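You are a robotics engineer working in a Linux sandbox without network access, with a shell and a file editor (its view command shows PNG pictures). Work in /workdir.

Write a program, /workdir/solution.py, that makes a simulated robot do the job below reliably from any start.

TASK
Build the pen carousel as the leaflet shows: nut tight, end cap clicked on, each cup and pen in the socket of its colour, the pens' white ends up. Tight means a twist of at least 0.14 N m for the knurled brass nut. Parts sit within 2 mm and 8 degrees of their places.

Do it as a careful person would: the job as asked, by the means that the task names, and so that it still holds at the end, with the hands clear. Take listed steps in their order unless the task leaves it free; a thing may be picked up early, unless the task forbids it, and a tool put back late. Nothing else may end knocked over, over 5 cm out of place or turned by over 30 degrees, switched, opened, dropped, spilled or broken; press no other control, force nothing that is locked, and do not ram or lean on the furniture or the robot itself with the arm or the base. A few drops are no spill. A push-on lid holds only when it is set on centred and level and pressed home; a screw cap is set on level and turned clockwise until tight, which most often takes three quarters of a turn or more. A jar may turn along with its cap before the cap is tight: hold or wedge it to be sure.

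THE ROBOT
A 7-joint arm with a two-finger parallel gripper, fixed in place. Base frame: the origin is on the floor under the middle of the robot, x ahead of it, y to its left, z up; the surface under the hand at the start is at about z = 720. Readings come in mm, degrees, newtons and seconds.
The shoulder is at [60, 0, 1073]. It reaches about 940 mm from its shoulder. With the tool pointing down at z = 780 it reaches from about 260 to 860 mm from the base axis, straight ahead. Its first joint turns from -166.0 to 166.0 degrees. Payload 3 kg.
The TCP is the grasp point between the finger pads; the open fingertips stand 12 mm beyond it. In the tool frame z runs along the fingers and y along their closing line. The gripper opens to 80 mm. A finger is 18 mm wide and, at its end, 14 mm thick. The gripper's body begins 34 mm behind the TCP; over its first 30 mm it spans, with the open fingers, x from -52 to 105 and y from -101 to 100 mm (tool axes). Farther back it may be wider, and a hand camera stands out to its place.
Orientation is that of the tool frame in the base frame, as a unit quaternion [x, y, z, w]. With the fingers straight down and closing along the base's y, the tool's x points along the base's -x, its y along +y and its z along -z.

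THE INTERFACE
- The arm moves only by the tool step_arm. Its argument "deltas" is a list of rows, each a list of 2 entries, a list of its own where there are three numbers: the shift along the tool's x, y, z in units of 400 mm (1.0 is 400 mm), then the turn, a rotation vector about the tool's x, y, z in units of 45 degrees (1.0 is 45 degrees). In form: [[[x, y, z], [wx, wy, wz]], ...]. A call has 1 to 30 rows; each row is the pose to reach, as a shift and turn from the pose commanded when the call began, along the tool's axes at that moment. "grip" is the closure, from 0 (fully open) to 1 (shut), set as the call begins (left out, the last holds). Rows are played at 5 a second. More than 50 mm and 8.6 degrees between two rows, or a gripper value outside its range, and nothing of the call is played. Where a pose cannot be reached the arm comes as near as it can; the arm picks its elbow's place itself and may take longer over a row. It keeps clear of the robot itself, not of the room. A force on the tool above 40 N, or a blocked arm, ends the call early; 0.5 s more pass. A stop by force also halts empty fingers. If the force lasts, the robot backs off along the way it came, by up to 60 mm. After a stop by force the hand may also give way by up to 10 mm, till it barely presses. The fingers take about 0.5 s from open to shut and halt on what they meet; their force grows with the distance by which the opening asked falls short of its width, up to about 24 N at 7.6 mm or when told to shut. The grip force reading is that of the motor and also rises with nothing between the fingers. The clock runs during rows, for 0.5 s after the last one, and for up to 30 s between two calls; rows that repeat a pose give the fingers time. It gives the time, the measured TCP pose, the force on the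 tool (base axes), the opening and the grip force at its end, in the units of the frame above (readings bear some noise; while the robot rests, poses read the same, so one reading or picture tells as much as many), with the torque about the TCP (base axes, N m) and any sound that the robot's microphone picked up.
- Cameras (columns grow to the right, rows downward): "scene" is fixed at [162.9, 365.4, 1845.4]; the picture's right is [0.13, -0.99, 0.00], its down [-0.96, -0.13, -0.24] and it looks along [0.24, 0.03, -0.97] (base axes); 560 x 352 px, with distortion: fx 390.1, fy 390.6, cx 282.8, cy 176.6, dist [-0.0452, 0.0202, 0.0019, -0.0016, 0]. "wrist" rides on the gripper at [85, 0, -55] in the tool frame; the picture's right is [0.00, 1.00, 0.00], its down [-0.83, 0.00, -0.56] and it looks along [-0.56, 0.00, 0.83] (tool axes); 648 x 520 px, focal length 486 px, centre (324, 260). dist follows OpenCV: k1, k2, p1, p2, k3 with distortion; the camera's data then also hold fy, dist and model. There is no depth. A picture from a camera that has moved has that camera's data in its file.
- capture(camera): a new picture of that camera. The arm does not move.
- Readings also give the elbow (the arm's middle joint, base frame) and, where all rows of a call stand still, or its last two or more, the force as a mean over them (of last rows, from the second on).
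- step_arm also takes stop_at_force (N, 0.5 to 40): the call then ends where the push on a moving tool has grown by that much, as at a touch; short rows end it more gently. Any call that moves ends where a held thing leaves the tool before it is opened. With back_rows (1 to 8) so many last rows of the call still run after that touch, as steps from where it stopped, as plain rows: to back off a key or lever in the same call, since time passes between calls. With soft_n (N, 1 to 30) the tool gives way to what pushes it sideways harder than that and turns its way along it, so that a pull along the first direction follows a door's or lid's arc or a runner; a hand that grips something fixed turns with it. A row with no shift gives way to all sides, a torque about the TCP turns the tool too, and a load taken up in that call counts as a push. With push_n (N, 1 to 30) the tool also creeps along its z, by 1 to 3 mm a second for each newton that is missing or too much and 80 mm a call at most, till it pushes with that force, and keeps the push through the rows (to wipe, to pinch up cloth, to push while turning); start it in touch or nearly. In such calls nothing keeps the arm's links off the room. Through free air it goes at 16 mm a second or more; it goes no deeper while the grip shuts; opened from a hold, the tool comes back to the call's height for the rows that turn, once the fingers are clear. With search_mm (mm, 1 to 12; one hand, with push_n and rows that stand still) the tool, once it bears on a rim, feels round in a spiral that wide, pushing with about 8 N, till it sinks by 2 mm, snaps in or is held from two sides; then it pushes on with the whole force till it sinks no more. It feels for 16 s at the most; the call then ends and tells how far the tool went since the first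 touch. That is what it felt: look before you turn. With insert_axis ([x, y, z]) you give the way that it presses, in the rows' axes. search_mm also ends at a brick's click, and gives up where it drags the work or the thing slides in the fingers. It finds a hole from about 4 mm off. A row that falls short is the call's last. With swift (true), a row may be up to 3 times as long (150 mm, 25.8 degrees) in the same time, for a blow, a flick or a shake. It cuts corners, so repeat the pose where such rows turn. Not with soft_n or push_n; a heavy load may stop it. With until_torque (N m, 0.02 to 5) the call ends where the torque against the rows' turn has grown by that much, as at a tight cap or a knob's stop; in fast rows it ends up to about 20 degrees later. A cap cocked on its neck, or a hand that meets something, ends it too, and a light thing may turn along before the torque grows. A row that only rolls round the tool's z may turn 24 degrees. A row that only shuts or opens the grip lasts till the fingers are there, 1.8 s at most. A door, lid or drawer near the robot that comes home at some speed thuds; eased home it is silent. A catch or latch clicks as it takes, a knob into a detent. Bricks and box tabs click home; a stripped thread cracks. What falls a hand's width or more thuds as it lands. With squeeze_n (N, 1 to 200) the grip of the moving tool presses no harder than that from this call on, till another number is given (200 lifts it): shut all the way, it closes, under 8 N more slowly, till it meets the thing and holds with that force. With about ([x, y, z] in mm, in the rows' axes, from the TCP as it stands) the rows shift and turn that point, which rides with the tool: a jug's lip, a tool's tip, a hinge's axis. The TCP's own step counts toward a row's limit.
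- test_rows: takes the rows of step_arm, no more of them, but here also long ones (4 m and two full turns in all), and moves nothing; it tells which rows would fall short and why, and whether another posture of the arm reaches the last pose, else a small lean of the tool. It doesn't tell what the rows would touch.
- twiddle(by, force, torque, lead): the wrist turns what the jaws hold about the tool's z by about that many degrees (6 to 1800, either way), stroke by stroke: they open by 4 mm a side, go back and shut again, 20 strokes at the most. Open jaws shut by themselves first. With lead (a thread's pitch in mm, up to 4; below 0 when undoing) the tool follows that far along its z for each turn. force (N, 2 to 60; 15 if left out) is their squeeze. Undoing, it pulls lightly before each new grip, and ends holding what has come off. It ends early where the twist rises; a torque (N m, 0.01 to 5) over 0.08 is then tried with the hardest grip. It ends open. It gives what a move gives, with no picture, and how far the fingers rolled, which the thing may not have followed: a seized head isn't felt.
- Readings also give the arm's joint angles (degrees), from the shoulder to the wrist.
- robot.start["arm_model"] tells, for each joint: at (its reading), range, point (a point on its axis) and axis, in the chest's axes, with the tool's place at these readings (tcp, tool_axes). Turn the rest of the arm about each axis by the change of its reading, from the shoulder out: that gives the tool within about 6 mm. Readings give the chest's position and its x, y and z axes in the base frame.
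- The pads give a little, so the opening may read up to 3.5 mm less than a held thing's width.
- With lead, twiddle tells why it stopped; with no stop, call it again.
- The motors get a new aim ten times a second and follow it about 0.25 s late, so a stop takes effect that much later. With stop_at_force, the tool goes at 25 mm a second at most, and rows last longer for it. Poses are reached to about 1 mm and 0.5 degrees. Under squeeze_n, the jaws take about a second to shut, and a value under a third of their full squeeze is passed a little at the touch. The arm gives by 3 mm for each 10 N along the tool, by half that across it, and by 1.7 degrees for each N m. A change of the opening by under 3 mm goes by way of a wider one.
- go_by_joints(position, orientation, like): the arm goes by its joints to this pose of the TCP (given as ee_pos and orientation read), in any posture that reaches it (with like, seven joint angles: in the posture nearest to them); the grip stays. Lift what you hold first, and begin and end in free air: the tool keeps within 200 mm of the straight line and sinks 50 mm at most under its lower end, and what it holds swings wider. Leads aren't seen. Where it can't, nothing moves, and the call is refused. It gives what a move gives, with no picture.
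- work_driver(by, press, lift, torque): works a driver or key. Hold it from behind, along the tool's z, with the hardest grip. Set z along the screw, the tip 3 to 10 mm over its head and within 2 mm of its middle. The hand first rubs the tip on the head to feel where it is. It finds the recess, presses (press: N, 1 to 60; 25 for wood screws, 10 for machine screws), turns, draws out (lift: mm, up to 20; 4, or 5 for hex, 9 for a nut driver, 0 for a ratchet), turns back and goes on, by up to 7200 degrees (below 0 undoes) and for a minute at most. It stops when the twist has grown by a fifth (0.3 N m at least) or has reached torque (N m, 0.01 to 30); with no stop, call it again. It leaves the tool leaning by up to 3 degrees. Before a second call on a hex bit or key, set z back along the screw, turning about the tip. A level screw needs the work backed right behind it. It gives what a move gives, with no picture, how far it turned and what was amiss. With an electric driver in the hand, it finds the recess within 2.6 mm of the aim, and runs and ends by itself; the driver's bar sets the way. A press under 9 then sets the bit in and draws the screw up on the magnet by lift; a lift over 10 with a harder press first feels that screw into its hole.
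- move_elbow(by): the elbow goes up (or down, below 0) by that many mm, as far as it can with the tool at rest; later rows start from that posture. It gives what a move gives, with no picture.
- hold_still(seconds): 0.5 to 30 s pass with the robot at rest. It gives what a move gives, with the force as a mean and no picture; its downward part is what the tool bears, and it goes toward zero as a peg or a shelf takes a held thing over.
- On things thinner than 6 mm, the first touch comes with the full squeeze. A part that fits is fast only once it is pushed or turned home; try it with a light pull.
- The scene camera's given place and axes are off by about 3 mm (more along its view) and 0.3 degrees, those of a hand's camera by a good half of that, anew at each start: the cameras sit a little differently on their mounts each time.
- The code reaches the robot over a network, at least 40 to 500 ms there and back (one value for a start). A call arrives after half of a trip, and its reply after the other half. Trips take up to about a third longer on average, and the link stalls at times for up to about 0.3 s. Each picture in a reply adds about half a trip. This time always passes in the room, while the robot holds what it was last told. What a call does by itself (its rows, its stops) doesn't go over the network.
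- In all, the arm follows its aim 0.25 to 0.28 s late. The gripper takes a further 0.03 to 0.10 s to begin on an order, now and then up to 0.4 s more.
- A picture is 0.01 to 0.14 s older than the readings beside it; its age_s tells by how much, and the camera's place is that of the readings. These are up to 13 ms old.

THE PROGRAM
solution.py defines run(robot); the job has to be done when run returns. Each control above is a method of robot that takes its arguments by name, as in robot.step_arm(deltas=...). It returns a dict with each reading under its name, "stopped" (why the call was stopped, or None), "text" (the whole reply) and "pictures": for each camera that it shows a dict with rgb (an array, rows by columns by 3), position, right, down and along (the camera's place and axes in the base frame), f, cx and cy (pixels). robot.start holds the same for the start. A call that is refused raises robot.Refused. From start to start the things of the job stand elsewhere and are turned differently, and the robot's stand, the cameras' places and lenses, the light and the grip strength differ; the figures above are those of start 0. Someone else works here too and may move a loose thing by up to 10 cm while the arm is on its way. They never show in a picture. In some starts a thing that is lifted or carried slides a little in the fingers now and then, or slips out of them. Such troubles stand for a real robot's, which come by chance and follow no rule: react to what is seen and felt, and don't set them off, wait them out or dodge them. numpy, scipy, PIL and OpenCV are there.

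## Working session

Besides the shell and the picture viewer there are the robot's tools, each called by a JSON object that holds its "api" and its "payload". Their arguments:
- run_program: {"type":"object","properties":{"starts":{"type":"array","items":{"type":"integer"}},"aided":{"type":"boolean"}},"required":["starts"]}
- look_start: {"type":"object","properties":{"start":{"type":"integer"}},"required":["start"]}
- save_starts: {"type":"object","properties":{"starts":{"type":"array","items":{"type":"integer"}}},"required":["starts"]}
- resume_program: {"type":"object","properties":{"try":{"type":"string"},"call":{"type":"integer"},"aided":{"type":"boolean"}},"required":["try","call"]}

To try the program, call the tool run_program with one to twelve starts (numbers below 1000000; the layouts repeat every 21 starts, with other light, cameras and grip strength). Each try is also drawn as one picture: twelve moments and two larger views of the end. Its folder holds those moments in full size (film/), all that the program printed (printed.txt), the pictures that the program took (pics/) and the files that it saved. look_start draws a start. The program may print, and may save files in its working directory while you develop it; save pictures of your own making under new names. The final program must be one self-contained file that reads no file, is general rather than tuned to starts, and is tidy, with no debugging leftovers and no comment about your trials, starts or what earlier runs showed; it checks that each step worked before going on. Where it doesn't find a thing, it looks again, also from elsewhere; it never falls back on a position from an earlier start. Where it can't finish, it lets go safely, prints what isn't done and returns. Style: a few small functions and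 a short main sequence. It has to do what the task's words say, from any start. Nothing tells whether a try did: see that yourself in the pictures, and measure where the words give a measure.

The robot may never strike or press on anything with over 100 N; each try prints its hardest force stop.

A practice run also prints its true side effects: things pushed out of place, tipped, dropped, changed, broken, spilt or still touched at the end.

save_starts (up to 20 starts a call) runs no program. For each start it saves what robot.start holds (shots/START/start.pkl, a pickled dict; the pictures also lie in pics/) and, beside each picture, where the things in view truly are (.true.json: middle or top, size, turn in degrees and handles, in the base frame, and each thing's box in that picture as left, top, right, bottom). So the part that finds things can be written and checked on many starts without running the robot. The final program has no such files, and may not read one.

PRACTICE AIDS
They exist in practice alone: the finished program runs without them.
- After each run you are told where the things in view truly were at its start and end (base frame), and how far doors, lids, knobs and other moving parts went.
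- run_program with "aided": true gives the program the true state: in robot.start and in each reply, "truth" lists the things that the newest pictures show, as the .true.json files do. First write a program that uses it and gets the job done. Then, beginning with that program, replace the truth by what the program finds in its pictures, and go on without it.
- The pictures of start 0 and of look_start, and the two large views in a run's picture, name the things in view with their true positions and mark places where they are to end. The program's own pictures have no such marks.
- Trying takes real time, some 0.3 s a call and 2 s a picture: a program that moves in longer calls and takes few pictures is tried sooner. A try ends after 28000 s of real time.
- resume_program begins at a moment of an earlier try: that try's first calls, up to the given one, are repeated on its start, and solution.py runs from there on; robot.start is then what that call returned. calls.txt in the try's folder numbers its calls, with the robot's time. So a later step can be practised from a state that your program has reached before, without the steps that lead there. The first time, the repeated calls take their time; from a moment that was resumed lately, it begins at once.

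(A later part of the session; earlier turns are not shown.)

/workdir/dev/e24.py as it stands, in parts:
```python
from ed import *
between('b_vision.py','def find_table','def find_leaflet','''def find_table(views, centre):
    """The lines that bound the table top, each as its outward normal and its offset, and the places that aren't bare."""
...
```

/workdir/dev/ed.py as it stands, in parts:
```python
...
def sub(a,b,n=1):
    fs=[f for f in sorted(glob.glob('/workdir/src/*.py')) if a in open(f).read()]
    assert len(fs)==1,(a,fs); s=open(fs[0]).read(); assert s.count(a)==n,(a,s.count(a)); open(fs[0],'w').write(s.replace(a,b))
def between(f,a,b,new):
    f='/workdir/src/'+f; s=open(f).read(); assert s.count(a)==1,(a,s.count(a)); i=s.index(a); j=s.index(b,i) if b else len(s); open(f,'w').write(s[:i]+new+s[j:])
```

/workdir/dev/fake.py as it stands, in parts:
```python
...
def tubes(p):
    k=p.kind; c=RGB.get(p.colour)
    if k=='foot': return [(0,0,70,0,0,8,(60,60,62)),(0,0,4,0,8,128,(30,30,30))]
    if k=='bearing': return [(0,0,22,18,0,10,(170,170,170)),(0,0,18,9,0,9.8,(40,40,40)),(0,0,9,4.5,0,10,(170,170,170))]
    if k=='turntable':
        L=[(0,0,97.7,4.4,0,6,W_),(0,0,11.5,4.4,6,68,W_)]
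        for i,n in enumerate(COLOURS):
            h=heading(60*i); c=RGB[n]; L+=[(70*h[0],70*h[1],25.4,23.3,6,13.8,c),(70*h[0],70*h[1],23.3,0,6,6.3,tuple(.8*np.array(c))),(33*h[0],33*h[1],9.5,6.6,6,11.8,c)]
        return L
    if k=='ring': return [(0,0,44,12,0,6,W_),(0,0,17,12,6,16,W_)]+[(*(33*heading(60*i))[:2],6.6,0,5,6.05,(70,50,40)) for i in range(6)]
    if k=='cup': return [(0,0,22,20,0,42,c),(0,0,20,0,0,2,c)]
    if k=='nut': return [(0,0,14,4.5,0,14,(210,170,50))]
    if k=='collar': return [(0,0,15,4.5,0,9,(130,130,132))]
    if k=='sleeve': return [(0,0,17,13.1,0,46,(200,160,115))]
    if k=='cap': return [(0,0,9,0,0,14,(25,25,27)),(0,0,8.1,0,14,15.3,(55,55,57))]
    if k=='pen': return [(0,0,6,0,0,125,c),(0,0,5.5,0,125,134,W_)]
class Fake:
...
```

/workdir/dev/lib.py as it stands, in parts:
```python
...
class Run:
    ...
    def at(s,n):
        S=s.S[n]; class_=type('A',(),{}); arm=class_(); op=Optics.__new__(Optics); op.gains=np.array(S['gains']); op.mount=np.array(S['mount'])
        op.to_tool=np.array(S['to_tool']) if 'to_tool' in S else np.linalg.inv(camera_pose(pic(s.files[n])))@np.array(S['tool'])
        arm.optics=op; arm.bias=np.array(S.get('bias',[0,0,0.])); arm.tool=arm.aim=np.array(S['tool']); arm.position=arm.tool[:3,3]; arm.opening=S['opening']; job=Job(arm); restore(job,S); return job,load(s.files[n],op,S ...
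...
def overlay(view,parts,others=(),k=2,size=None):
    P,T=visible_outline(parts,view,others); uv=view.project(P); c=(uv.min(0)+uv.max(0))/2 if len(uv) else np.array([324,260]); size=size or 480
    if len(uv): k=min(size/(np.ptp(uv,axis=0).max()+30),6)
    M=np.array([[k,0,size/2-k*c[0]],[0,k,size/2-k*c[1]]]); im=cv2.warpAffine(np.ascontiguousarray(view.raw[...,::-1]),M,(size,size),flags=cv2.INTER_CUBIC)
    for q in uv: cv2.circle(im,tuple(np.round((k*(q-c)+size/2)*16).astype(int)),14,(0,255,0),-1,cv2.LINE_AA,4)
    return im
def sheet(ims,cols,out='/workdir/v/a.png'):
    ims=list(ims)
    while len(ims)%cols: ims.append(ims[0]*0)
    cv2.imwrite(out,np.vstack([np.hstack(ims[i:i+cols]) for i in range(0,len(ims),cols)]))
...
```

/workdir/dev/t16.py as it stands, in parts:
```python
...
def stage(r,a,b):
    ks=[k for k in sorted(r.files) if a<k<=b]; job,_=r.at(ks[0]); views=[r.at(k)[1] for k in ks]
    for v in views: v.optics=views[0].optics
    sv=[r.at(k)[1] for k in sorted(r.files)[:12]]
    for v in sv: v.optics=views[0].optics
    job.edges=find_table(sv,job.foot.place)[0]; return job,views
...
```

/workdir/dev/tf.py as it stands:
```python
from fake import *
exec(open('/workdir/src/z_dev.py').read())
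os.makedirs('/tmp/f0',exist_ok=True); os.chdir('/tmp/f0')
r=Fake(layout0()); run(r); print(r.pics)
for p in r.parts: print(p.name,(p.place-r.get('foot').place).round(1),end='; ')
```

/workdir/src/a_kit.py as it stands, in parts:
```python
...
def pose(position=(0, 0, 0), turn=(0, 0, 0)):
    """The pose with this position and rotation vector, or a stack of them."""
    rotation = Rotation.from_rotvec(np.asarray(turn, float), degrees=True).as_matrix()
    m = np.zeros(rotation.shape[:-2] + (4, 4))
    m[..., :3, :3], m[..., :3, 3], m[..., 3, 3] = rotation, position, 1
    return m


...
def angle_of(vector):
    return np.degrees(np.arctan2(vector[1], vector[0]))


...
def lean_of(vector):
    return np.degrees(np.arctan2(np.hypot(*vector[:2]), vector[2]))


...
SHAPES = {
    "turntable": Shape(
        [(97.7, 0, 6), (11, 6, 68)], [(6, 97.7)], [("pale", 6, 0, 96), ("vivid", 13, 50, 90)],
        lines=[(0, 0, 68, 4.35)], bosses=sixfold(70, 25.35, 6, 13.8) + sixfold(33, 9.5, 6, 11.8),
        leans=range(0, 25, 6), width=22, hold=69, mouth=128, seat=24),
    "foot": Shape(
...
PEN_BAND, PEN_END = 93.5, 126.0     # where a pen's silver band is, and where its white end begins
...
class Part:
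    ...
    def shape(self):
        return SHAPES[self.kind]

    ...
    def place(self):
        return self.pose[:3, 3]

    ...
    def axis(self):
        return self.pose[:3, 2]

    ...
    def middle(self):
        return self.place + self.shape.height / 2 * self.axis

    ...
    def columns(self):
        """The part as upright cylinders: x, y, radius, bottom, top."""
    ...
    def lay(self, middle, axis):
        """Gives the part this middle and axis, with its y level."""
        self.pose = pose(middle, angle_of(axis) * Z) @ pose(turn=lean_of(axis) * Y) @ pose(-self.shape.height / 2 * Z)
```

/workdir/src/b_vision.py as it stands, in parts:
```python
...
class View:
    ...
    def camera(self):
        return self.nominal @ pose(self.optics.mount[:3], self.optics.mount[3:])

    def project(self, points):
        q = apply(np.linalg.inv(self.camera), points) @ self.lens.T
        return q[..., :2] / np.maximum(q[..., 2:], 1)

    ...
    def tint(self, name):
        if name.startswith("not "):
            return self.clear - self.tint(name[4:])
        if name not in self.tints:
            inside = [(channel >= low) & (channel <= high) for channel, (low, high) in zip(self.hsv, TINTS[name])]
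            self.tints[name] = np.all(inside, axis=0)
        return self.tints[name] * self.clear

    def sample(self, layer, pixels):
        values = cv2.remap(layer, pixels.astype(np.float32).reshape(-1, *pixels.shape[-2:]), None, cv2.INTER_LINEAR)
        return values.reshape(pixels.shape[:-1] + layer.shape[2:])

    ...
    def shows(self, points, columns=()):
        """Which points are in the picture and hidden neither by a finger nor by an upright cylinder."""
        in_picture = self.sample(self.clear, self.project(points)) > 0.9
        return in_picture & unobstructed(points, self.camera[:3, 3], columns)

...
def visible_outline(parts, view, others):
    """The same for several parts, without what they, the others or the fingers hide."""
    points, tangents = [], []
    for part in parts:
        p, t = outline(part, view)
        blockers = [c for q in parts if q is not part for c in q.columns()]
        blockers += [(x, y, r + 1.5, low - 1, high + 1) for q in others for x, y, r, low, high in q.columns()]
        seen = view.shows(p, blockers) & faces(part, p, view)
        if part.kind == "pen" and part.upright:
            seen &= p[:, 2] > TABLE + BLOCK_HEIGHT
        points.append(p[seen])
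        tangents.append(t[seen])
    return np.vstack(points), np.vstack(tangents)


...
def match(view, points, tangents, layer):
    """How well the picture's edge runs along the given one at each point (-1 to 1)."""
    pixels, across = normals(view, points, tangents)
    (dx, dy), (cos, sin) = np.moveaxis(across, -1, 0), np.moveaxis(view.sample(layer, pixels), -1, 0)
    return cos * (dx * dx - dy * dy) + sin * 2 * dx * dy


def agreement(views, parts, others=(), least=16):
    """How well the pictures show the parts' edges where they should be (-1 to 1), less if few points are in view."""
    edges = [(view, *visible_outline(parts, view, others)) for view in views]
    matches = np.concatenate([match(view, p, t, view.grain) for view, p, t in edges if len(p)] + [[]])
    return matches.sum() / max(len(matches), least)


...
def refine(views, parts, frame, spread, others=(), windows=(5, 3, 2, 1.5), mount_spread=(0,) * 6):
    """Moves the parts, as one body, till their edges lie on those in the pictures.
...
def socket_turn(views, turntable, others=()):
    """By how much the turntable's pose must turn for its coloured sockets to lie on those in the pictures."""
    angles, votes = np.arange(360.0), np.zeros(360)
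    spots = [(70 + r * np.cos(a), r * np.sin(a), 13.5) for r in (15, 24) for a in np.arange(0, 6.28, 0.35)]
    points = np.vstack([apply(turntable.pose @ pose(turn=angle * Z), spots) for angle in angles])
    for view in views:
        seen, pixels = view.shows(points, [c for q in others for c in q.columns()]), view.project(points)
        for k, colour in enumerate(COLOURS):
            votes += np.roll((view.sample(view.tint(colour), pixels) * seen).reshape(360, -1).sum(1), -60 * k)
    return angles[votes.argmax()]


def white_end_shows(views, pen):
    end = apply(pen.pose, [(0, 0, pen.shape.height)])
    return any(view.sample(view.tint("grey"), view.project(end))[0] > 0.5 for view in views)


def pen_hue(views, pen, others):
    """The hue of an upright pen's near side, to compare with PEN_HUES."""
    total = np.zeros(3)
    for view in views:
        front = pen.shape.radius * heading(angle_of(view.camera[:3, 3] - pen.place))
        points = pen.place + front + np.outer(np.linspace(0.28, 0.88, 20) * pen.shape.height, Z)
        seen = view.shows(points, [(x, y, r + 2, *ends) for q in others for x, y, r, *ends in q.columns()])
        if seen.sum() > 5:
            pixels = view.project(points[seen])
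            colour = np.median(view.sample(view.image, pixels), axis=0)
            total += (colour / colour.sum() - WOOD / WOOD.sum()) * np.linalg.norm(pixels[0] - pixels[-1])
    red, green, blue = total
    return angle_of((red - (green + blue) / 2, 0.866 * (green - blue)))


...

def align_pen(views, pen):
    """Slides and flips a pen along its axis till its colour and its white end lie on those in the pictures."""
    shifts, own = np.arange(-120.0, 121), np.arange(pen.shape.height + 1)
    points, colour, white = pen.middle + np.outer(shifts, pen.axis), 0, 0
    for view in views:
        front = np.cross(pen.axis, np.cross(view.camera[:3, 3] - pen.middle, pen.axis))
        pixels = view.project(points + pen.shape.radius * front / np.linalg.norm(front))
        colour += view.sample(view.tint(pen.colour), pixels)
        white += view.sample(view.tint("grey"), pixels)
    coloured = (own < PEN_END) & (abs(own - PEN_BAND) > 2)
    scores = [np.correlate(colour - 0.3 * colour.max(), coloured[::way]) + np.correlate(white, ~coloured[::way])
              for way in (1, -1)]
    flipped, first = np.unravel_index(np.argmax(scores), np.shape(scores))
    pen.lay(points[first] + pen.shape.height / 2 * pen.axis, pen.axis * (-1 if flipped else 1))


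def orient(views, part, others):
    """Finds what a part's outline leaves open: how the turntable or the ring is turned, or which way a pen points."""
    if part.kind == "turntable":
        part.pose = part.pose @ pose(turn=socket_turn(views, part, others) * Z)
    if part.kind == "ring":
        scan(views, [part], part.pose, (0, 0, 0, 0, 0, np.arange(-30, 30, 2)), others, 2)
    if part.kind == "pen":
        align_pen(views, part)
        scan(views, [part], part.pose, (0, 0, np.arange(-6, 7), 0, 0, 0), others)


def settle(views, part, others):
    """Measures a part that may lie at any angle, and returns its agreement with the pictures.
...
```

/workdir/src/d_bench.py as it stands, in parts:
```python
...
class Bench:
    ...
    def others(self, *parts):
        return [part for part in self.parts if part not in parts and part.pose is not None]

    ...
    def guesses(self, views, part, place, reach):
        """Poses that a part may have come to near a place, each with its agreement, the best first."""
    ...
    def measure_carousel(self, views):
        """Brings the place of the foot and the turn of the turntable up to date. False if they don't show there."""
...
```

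```bash
cd /workdir; cat dev/r4.py dev/s1.py; cat dev/lg.sh; cat dev/ed.py; cat dev/t16.py | head -60
```

```text
def dropper(job, plan):
    arm, insert, move = job.arm, job.insert, job.arm.move
    def dropping_insert():
        if job.held.name not in plan: return insert()
        share, tilt = plan.pop(job.held.name); z0 = arm.aim[2, 3]
        def dropping_move(tool, opening=None):
            if np.hypot(*(tool[:2, 3] - arm.aim[:2, 3])) < 5: return move(tool, opening)
            poses = path(arm.aim, tool); k = int(round(share * (len(poses) - 1)))
            SPY.say(f"DROP {job.held.name} {share} {tilt}")
            if k: arm.follow(poses[:k + 1])
            if tilt:
                a = arm.aim; ob = job.obstacles()
                opts = [tool_pose(a[:3, 3] + h * Z, azimuth(a[:3, 3]) + roll, sg * tilt) for h in (0, 40, 80) for roll in (0, 90, 180, -90) for sg in (1, -1)]
                for t in opts:
                    if all(ob.clearance(q, 50) > 15 for q in path(a, t)) and 250 < stretch(t) < 690 and arm.reaches(path(a, t)): move(t); break
            rest = poses[k + 1:k + 4] if 0 < k < len(poses) - 4 and not tilt else [arm.aim]
            arm.move = move
            arm.follow(rest + [rest[-1]] * 2, job.held.shape.width + 3); arm.grip(0)
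            raise Trouble("it slipped out of the fingers (dev)")
        arm.move = dropping_move
        try: return insert()
        finally: arm.move = move
    job.insert = dropping_insert

def dev_run(robot):
    job = Job(Arm(robot)); job.survey()
    key = min(SCEN, key=lambda k: np.hypot(*(job.foot.place[:2] - k))); skip, plan = SCEN[key]; plan = dict(plan)
    dropper(job, plan); job.make_room()
    for part in job.in_order():
        if part.kind in skip or part.name in skip: continue
        if not job.attempt(job.fit, part, 3):
            part.fitted = False; print('FAILED', part.name)
            if part.kind in ('bearing', 'turntable', 'sleeve', 'ring'): break
        if SPY.n > 1000 or not plan: break
    job.arm.rise_to(TABLE + 300); job.look_round(job.base.place, 900)
SCEN = {
 (437, 480): ((), {'bearing': (0.5, 30), 'sleeve': (0.3, 80), 'ring': (0.4, 30), 'collar': (0.5, 40), 'nut': (0.4, 80), 'cap': (0.3, 80)}),
 (523, 223): ((), {'turntable': (0.5, 0), 'sleeve': (0.7, 0), 'ring': (0.6, 0), 'collar': (0.7, 0), 'nut': (0.7, 0), 'cap': (0.7, 0)}),
 (444, 450): (('collar', 'nut', 'cap'), {'red cup': (0, 80), 'orange cup': (0.3, 80), 'yellow cup': (0.4, 70), 'green cup': (0.85, 0), 'red pen': (0.6, 0), 'orange pen': (0.85, 0)}),
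 (508, 308): (('collar', 'nut', 'cap', 'cup'), {'red pen': (0.1, 0), 'orange pen': (0.3, 0), 'yellow pen': (0.5, 0), 'green pen': (0.75, 0), 'blue pen': (0.9, 0), 'purple pen': (0.4, 0)}),
}
#!/bin/bash
# lg.sh run from to width
grep -v '^ *[0-9]* *\(\. \|test None\|PIC\)' /workdir/runs/$1/log.txt | awk -v a=$2 -v b=$3 '$1>=a && $1<=b' | sed 's/  */ /g; s/\[ /[/g' | cut -c1-${4:-170} | uniq | head -${5:-70}
import glob
def sub(a,b,n=1):
    fs=[f for f in sorted(glob.glob('/workdir/src/*.py')) if a in open(f).read()]
    assert len(fs)==1,(a,fs); s=open(fs[0]).read(); assert s.count(a)==n,(a,s.count(a)); open(fs[0],'w').write(s.replace(a,b))
def between(f,a,b,new):
    f='/workdir/src/'+f; s=open(f).read(); assert s.count(a)==1,(a,s.count(a)); i=s.index(a); j=s.index(b,i) if b else len(s); open(f,'w').write(s[:i]+new+s[j:])
from lib import *
import time
def stage(r,a,b):
    ks=[k for k in sorted(r.files) if a<k<=b]; job,_=r.at(ks[0]); views=[r.at(k)[1] for k in ks]
    for v in views: v.optics=views[0].optics
    sv=[r.at(k)[1] for k in sorted(r.files)[:12]]
    for v in sv: v.optics=views[0].optics
    job.edges=find_table(sv,job.foot.place)[0]; return job,views
def true_after(r,name,b):
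    for k in sorted(r.S):
        if k>=b and name in r.S[k].get('truth',{}): o=r.S[k]['truth'][name]; return o['centre'],o['tilt']
if __name__=='__main__':
  for run,name,a,b in (('018_start10','bearing',79,90),('018_start11','turntable',184,193),('018_start12','yellow cup',325,334),('018_start12','green cup',392,402),('018_start13','yellow pen',340,349),('018_start13','yellow pen',349,363),('018_start13','green pen',579,589),('018_start13','purple pen',699,709),('018_start13','purple pen',709,724),('018_start13','red pen',220,233),('018_start13','orange pen',285,298)):
    r=Run(run); job,views=stage(r,a,b); part=[p for p in job.parts if p.name==name][0]; t=time.time()
    print(run,name,len(views),'true',true_after(r,name,b))
    for s,part.pose in job.guesses(views,part,part.middle,200): print('    %.2f'%s,part.middle.round(1),part.axis.round(2),'%.0f'%lean_of(part.axis))
    print('    %.0fs'%(time.time()-t))
```

```bash
cd /workdir; export OMP_NUM_THREADS=1; grep -n "< check .* pen" runs/017_start5/log.txt runs/017_start7/log.txt runs/017_start8/log.txt runs/021_*/log.txt | cut -c1-200
```

```text
runs/017_start5/log.txt:722: 411  < check red pen[534.9 490.5 750.1]76.6/0.3 = None  [0.74]
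runs/017_start5/log.txt:769: 436  < check orange pen[565.8 478.7 750.1]136.8/0.3 = None  [0.75]
runs/017_start5/log.txt:816: 461  < check yellow pen[591.2 500.  750. ]16.7/0.3 = None  [0.71]
runs/017_start5/log.txt:860: 485  < check green pen[586.  532.1 749.9]76.6/0.3 = None  [0.7]
runs/017_start5/log.txt:903: 508  < check blue pen[555.2 543.8 749.9]129.1/0.3 = None  [0.8]
runs/017_start5/log.txt:946: 531  < check purple pen[529.3 523.  750. ]61.3/0.3 = None  [0.82]
runs/017_start5/log.txt:979: 546  < check red pen[535.  490.5 750.1]76.6/0.3 = None  [0.77]
runs/017_start5/log.txt:981: 546  < check orange pen[565.8 478.8 750.1]136.8/0.3 = None  [0.74]
runs/017_start5/log.txt:983: 546  < check yellow pen[591.4 499.7 750. ]16.8/0.3 = None  [0.73]
runs/017_start5/log.txt:985: 546  < check green pen[586.1 532.3 749.9]76.7/0.3 = None  [0.76]
runs/017_start5/log.txt:987: 546  < check blue pen[555.2 544.  749.9]129.2/0.3 = None  [0.74]
runs/017_start5/log.txt:989: 546  < check purple pen[529.7 523.1 750. ]61.4/0.3 = None  [0.73]
runs/017_start7/log.txt:678: 382  < check red pen[382.9 378.5 750.2]29.0/0.4 = None  [0.67]
runs/017_start7/log.txt:721: 405  < check orange pen[409.3 357.6 750.2]111.5/0.4 = None  [0.72]
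runs/017_start7/log.txt:766: 430  < check yellow pen[439.6 370.5 750. ]-1.2/0.4 = None  [0.71]
runs/017_start7/log.txt:812: 456  < check green pen[444.4 402.6 749.8]59.1/0.4 = None  [0.7]
runs/017_start7/log.txt:855: 479  < check blue pen[418.6 423.1 749.8]118.7/0.4 = None  [0.76]
runs/017_start7/log.txt:898: 502  < check purple pen[387.7 411.2 750. ]51.1/0.4 = None  [0.73]
runs/017_start7/log.txt:928: 514  < check red pen[383.  378.5 750.2]28.8/0.4 = None  [0.73]
runs/017_start7/log.txt:930: 514  < check orange pen[408.9 358.  750.2]111.3/0.4 = None  [0.71]
runs/017_start7/log.txt:932: 514  < check yellow pen[439.6 370.2 750. ]-1.1/0.4 = None  [0.68]
runs/017_start7/log.txt:934: 514  < check green pen[444.4 402.8 749.8]59.2/0.4 = None  [0.72]
runs/017_start7/log.txt:936: 514  < check blue pen[418.5 423.3 749.8]118.7/0.4 = None  [0.77]
runs/017_start7/log.txt:938: 514  < check purple pen[387.8 411.1 750. ]51.2/0.4 = None  [0.72]
runs/017_start8/log.txt:707: 403  < check red pen[493.9 432.7 750.1]50.5/0.2 = None  [0.76]
runs/017_start8/log.txt:752: 428  < check orange pen[525.7 423.3 750.1]140.9/0.2 = None  [0.8]
runs/017_start8/log.txt:795: 451  < check yellow pen[549.4 446.  750. ]20.5/0.2 = None  [0.71]
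runs/017_start8/log.txt:838: 474  < check green pen[542.2 477.9 749.9]80.4/0.2 = None  [0.76]
runs/017_start8/log.txt:881: 497  < check blue pen[511.9 487.6 749.9]131.7/0.2 = None  [0.79]
runs/017_start8/log.txt:924: 520  < check purple pen[487.  465.7 750. ]71.2/0.2 = None  [0.73]
runs/017_start8/log.txt:955: 533  < check red pen[493.6 433.6 750.1]48.7/0.2 = None  [0.74]
runs/017_start8/log.txt:957: 533  < check orange pen[524.9 423.1 750.1]138.9/0.2 = None  [0.75]
runs/017_start8/log.txt:959: 533  < check yellow pen[549.7 444.9 750. ]18.7/0.2 = None  [0.74]
runs/017_start8/log.txt:961: 533  < check green pen[543.2 477.2 749.9]78.6/0.2 = None  [0.75]
runs/017_start8/log.txt:963: 533  < check blue pen[511.9 487.8 749.9]131.2/0.2 = None  [0.73]
runs/017_start8/log.txt:965: 533  < check purple pen[487.1 466.  750. ]71.2/0.2 = None  [0.73]
```

```bash
cd /workdir/dev; export OMP_NUM_THREADS=1; cat > t30.py <<'E'
from lib import *
import re
ims=[]
for run in ('017_start5','017_start7','017_start8'):
    r=Run(run)
    for l in open(r.d+'/log.txt'):
        m=re.match(r' *(\d+)  < check (\w+ pen)',l)
        if not m: continue
        n=int(m[1]); n=max(k for k in r.files if k<=n)
        if n==max(r.files): continue
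        out=[]
        for lines in ((0,126),(0,92.5,95,126)):
            SHAPES['pen'].lines=[(0,0,z,6) for z in lines]
            job,v=r.at(n); p=[p for p in job.parts if p.name==m[2]][0]
            job.measure_carousel([v]); o=job.others(p)
            refine([v],[p],p.pose,(0.5,0.5,3,0.5,0.5,0),o); out.append((round(agreement([v],[p],o),2),round(p.place[2],1),bool(white_end_shows([v],p))))
        print(run,n,m[2],out)
        if len(ims)<6: ims.append(overlay(v,[p],o,size=400))
sheet(ims,3)
E
python t30.py
```

```text
017_start5 411 red pen [(np.float64(0.74), np.float64(749.9), True), (np.float64(0.76), np.float64(750.0), True)]
017_start5 436 orange pen [(np.float64(0.75), np.float64(750.7), True), (np.float64(0.76), np.float64(750.6), True)]
017_start5 461 yellow pen [(np.float64(0.71), np.float64(750.5), True), (np.float64(0.71), np.float64(750.5), True)]
017_start5 485 green pen [(np.float64(0.7), np.float64(749.8), True), (np.float64(0.74), np.float64(749.9), True)]
017_start5 508 blue pen [(np.float64(0.8), np.float64(749.6), True), (np.float64(0.8), np.float64(749.7), True)]
017_start5 531 purple pen [(np.float64(0.82), np.float64(750.0), True), (np.float64(0.8), np.float64(750.1), True)]
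017_start7 382 red pen [(np.float64(0.67), np.float64(750.6), True), (np.float64(0.66), np.float64(750.7), True)]
017_start7 405 orange pen [(np.float64(0.72), np.float64(751.3), True), (np.float64(0.71), np.float64(751.3), True)]
017_start7 430 yellow pen [(np.float64(0.71), np.float64(750.6), True), (np.float64(0.7), np.float64(751.1), True)]
017_start7 456 green pen [(np.float64(0.7), np.float64(750.3), True), (np.float64(0.72), np.float64(750.4), True)]
017_start7 479 blue pen [(np.float64(0.76), np.float64(750.1), True), (np.float64(0.77), np.float64(750.0), True)]
017_start7 502 purple pen [(np.float64(0.73), np.float64(750.5), True), (np.float64(0.73), np.float64(750.7), True)]
017_start8 403 red pen [(np.float64(0.76), np.float64(750.9), True), (np.float64(0.76), np.float64(751.2), True)]
017_start8 428 orange pen [(np.float64(0.8), np.float64(750.7), True), (np.float64(0.79), np.float64(750.7), True)]
017_start8 451 yellow pen [(np.float64(0.71), np.float64(750.6), True), (np.float64(0.71), np.float64(750.6), True)]
017_start8 474 green pen [(np.float64(0.76), np.float64(749.7), True), (np.float64(0.79), np.float64(749.8), True)]
017_start8 497 blue pen [(np.float64(0.79), np.float64(750.0), True), (np.float64(0.81), np.float64(750.0), True)]
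017_start8 520 purple pen [(np.float64(0.73), np.float64(749.9), True), (np.float64(0.74), np.float64(750.0), True)]
```

```bash
cd /workdir/dev; export OMP_NUM_THREADS=1; python - <<'E'
from ed import *
between('b_vision.py','def align_pen(','def orient(','''def align_pen(views, pen, others):
    """Slides and flips a pen along its axis till its colour and its white end lie on those in the pictures."""
    shifts, own = np.arange(-120.0, 121), np.arange(pen.shape.height + 1)
    points, colour, white = pen.middle + np.outer(shifts, pen.axis), 0, 0
    for view in views:
        front = np.cross(pen.axis, np.cross(view.camera[:3, 3] - pen.middle, pen.axis))
        surface = points + pen.shape.radius * front / np.linalg.norm(front)
        seen, pixels = view.shows(surface, columns_of(others)), view.project(surface)
        colour += seen * (view.sample(view.tint(pen.colour), pixels) - 0.25)
        white += seen * view.sample(view.tint("grey"), pixels)
    coloured = (own < PEN_END) & (abs(own - PEN_BAND) > 2)
    scores = [np.correlate(colour, coloured[::way]) + np.correlate(white, ~coloured[::way]) for way in (1, -1)]
    flipped, first = np.unravel_index(np.argmax(scores), np.shape(scores))
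    pen.lay(points[first] + pen.shape.height / 2 * pen.axis, pen.axis * (-1 if flipped else 1))


''')
sub('align_pen(views, part)','align_pen(views, part, others)')
sub('''        self.pose = pose(middle, angle_of(axis) * Z) @ pose(turn=lean_of(axis) * Y) @ pose(-self.shape.height / 2 * Z)
''','''        self.pose = pose(middle, angle_of(axis) * Z) @ pose(turn=lean_of(axis) * Y) @ pose(-self.shape.height / 2 * Z)


def columns_of(parts):
    return [column for part in parts for column in part.columns()]
''')
sub("view.shows(points, [c for q in others for c in q.columns()]), view.project(points)","view.shows(points, columns_of(others)), view.project(points)")
sub("blockers = [c for q in parts if q is not part for c in q.columns()]","blockers = columns_of(other for other in parts if other is not part)")
sub("for q in others for x, y, r, low, high in q.columns()]","for x, y, r, low, high in columns_of(others)]")
sub("for q in others for x, y, r, *ends in q.columns()])","for x, y, r, *ends in columns_of(others)])")
E
sed -i "s/if k=='pen': return \[(0,0,6,0,0,125,c),/if k=='pen': return [(0,0,6,0,0,92.5,c),(0,0,6,0,92.5,95,(180,180,180)),(0,0,6,0,95,126,c),/; s/(0,0,5.5,0,125,134,W_)/(0,0,5.8,0,126,133.5,W_)/" fake.py
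(python tf.py > /tmp/tf.out 2>&1 &) ; python t16.py; bash lg.sh 019_start13 560 620
```

```text
018_start10 bearing 4 true ([351.0, 460.0, 729.0], 11)
    0.96 [350.5 460.1 728.3] [-0.   -0.19  0.98] 11
    0.96 [350.5 460.1 728.3] [-0.   -0.19  0.98] 11
    0.92 [536.  461.9 719.4] [0.64 0.71 0.28] 74
    0.55 [477.6 422.9 718.1] [0.68 0.69 0.25] 76
    88s
018_start11 turntable 4 true ([509.0, 329.0, 767.0], 8)
    0.88 [509.  330.6 766.9] [-0.01  0.14  0.99] 8
    0.11 [510.  294.  848.2] [ 0.29 -0.01  0.96] 17
    41s
018_start12 yellow cup 4 true ([454.0, 444.0, 776.0], 18)
    0.89 [454.6 443.3 777.4] [0.04 0.3  0.95] 18
    6s
018_start12 green cup 4 true ([647.0, 449.0, 742.0], 90)
    0.65 [639.4 442.1 759.6] [0.59 0.61 0.53] 58
    6s
018_start13 yellow pen 4 true ([526.0, 153.0, 726.0], 90)
    0.54 [526.3 153.4 726. ] [ 0.98 -0.19  0.  ] 90
    1s
018_start13 yellow pen 4 true ([526.0, 153.0, 726.0], 90)
    0.66 [526.1 153.7 726. ] [ 0.98 -0.19  0.  ] 90
    1s
018_start13 green pen 4 true ([359.0, 135.0, 726.0], 90)
    0.47 [355.8 132.2 731.7] [ 0.35 -0.92 -0.16] 99
    1s
018_start13 purple pen 4 true None
    0.57 [692.5 234.8 761. ] [ 0.92 -0.4  -0.  ] 90
    -0.15 [590.3 484.1 813.9] [-0.32 -0.43  0.84] 33
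    2s
018_start13 purple pen 4 true None
    0.61 [692.1 234.9 762. ] [ 0.92 -0.4   0.  ] 90
    1s
018_start13 red pen 4 true ([703.0, 185.0, 795.0], 0)
    0.77 [703.7 184.9 795.5] [0. 0. 1.] 0
    1s
018_start13 orange pen 4 true ([603.0, 218.0, 787.0], 0)
    0.74 [603.9 217.9 788.1] [0. 0. 1.] 0
    1s
 565 < sort_pens = False [-0.05, 0.79, 0.83, 0.94, 0.82, 0.88, 0.9, 0.53, 0.16, 0.76]
 565 < identify = [green pen,blue pen,purple pen] 
 565 < revise_moved green pen[504.8 289. 898.2]51.3/0.2 = False 
 585 < sort_pens = False [0.8, 0.83, 0.94, 0.82, 0.89, 0.86, 0.89, 0.9, 0.53, 0.16, 0.76]
 585 < identify = [green pen,blue pen,purple pen] 
 585 < revise_moved green pen[504.8 289. 898.2]51.3/0.2 = False 
 585 > examine green pen[494.1 258.6 878.9]-109.9/166.5 t=1112
 597 < examine green pen[493.3 256.9 886.4]-111.3/166.6 = True middle [499. 271.5 820.7] axis [0.08 0.22 -0.97] TRUE [498.0, 271.0, 822.0] yaw 3.0 tilt 13 [0.13, 0.63, 0.
 597 < search green pen[493.3 256.9 886.4]-111.3/166.6 = [,,] middle [499. 271.5 820.7] axis [0.08 0.22 -0.97] TRUE [498.0, 271.0, 822.0] yaw 3.0 tilt 13 
 597 > find_carousel t=1154
 600 < measure_carousel = True turntable[507.9 308.5 744. ]19.3/0.3 [0.9, 0.9]
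 600 < find_carousel = None 
 600 < recover green pen[493.3 256.9 886.4]-111.3/166.6 = None 
 600 > fit green pen[493.3 256.9 886.4]-111.3/166.6 t=1163
 600 > pick green pen[493.3 256.9 886.4]-111.3/166.6 t=1163
 601 < first_in_reach = [493.4 257.1 896.9]roll48tilt-40.0 clear [37.0] 
 604 < measure green pen[493.3 256.9 886.4]-111.3/166.6 = False [0.0]
 604 < locate green pen[493.3 256.9 886.4]-111.3/166.6 = False 
 604 ! pick Trouble("it isn't where it was")
 604 ! fit Trouble("it isn't where it was")
 604 > recover green pen[493.3 256.9 886.4]-111.3/166.6 t=1167
 604 > search green pen[493.3 256.9 886.4]-111.3/166.6 t=1167
 613 < identify = [green pen,blue pen,purple pen] [0.79, 0.83, 0.89, 0.58, 0.11, 0.8]
 613 < identify = [green pen,blue pen,purple pen] 
 613 < revise_moved green pen[493.3 256.9 886.4]-111.3/166.6 = False 
 613 > examine green pen[728.8 440. 766.9]-156.4/37.0 t=1179
```

```bash
cd /workdir/dev; export OMP_NUM_THREADS=1; cat /tmp/tf.out; pgrep -af tf.py; grep -n "def align_pen" -A 16 ../src/b_vision.py; cat > t31.py <<'E'
from t16 import *
r=Run('019_start13'); job,views=stage(r,585,597); part=[p for p in job.parts if p.name=='green pen'][0]
print('%.2f'%settle(views,part,job.others(part)),part.middle.round(1),part.axis.round(2))
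for s,part.pose in job.guesses(views,part,part.middle,100): print('    %.2f'%s,part.middle.round(1),part.axis.round(2),'%.0f'%lean_of(part.axis))
E
python t31.py
```

```text
The carousel is built.
calls 502 clock 744.5000000000286 cpu 213
120
foot [0. 0. 0.]; bearing [-0.   0.1 14. ]; turntable [ 0.3 -0.  24. ]; sleeve [ 0.3  0.7 30. ]; ring [ 0.8  0.1 76. ]; collar [ 2.   0.9 92. ]; red cup [42.8 55.8 30. ]; red pen [20.2 26.4 30. ]; orange cup [-26.6  64.6  30. ]; orange pen [-12.1  30.5  30. ]; yellow cup [-69.2   8.8  30. ]; yellow pen [-32.7   3.9  30. ]; green cup [-42.  -55.5  30. ]; green pen [-19.9 -26.3  30. ]; blue cup [ 27.4 -64.7  30. ]; blue pen [ 12.8 -30.5  30. ]; nut [  1.3   0.  101. ]; cap [  0.1  -0.3 118. ]; purple cup [69.8 -9.6 30. ]; purple pen [32.9 -4.  30. ]; 517:def align_pen(views, pen, others):
518-    """Slides and flips a pen along its axis till its colour and its white end lie on those in the pictures."""
519-    shifts, own = np.arange(-120.0, 121), np.arange(pen.shape.height + 1)
520-    points, colour, white = pen.middle + np.outer(shifts, pen.axis), 0, 0
521-    for view in views:
522-        front = np.cross(pen.axis, np.cross(view.camera[:3, 3] - pen.middle, pen.axis))
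523-        surface = points + pen.shape.radius * front / np.linalg.norm(front)
524-        seen, pixels = view.shows(surface, columns_of(others)), view.project(surface)
525-        colour += seen * (view.sample(view.tint(pen.colour), pixels) - 0.25)
526-        white += seen * view.sample(view.tint("grey"), pixels)
527-    coloured = (own < PEN_END) & (abs(own - PEN_BAND) > 2)
528-    scores = [np.correlate(colour, coloured[::way]) + np.correlate(white, ~coloured[::way]) for way in (1, -1)]
529-    flipped, first = np.unravel_index(np.argmax(scores), np.shape(scores))
530-    pen.lay(points[first] + pen.shape.height / 2 * pen.axis, pen.axis * (-1 if flipped else 1))
531-
532-
533-def orient(views, part, others):
0.73 [498.8 271.1 822.4] [-0.08 -0.21  0.97]
    0.73 [498.8 271.1 822.4] [-0.08 -0.21  0.97] 13
```

```bash
cd /workdir; cp -r src src_022; cat src/[a-y]_*.py src/z_dev.py > solution.py; python -m pyflakes solution.py 2>/dev/null | head
```

```text
(no output)
```

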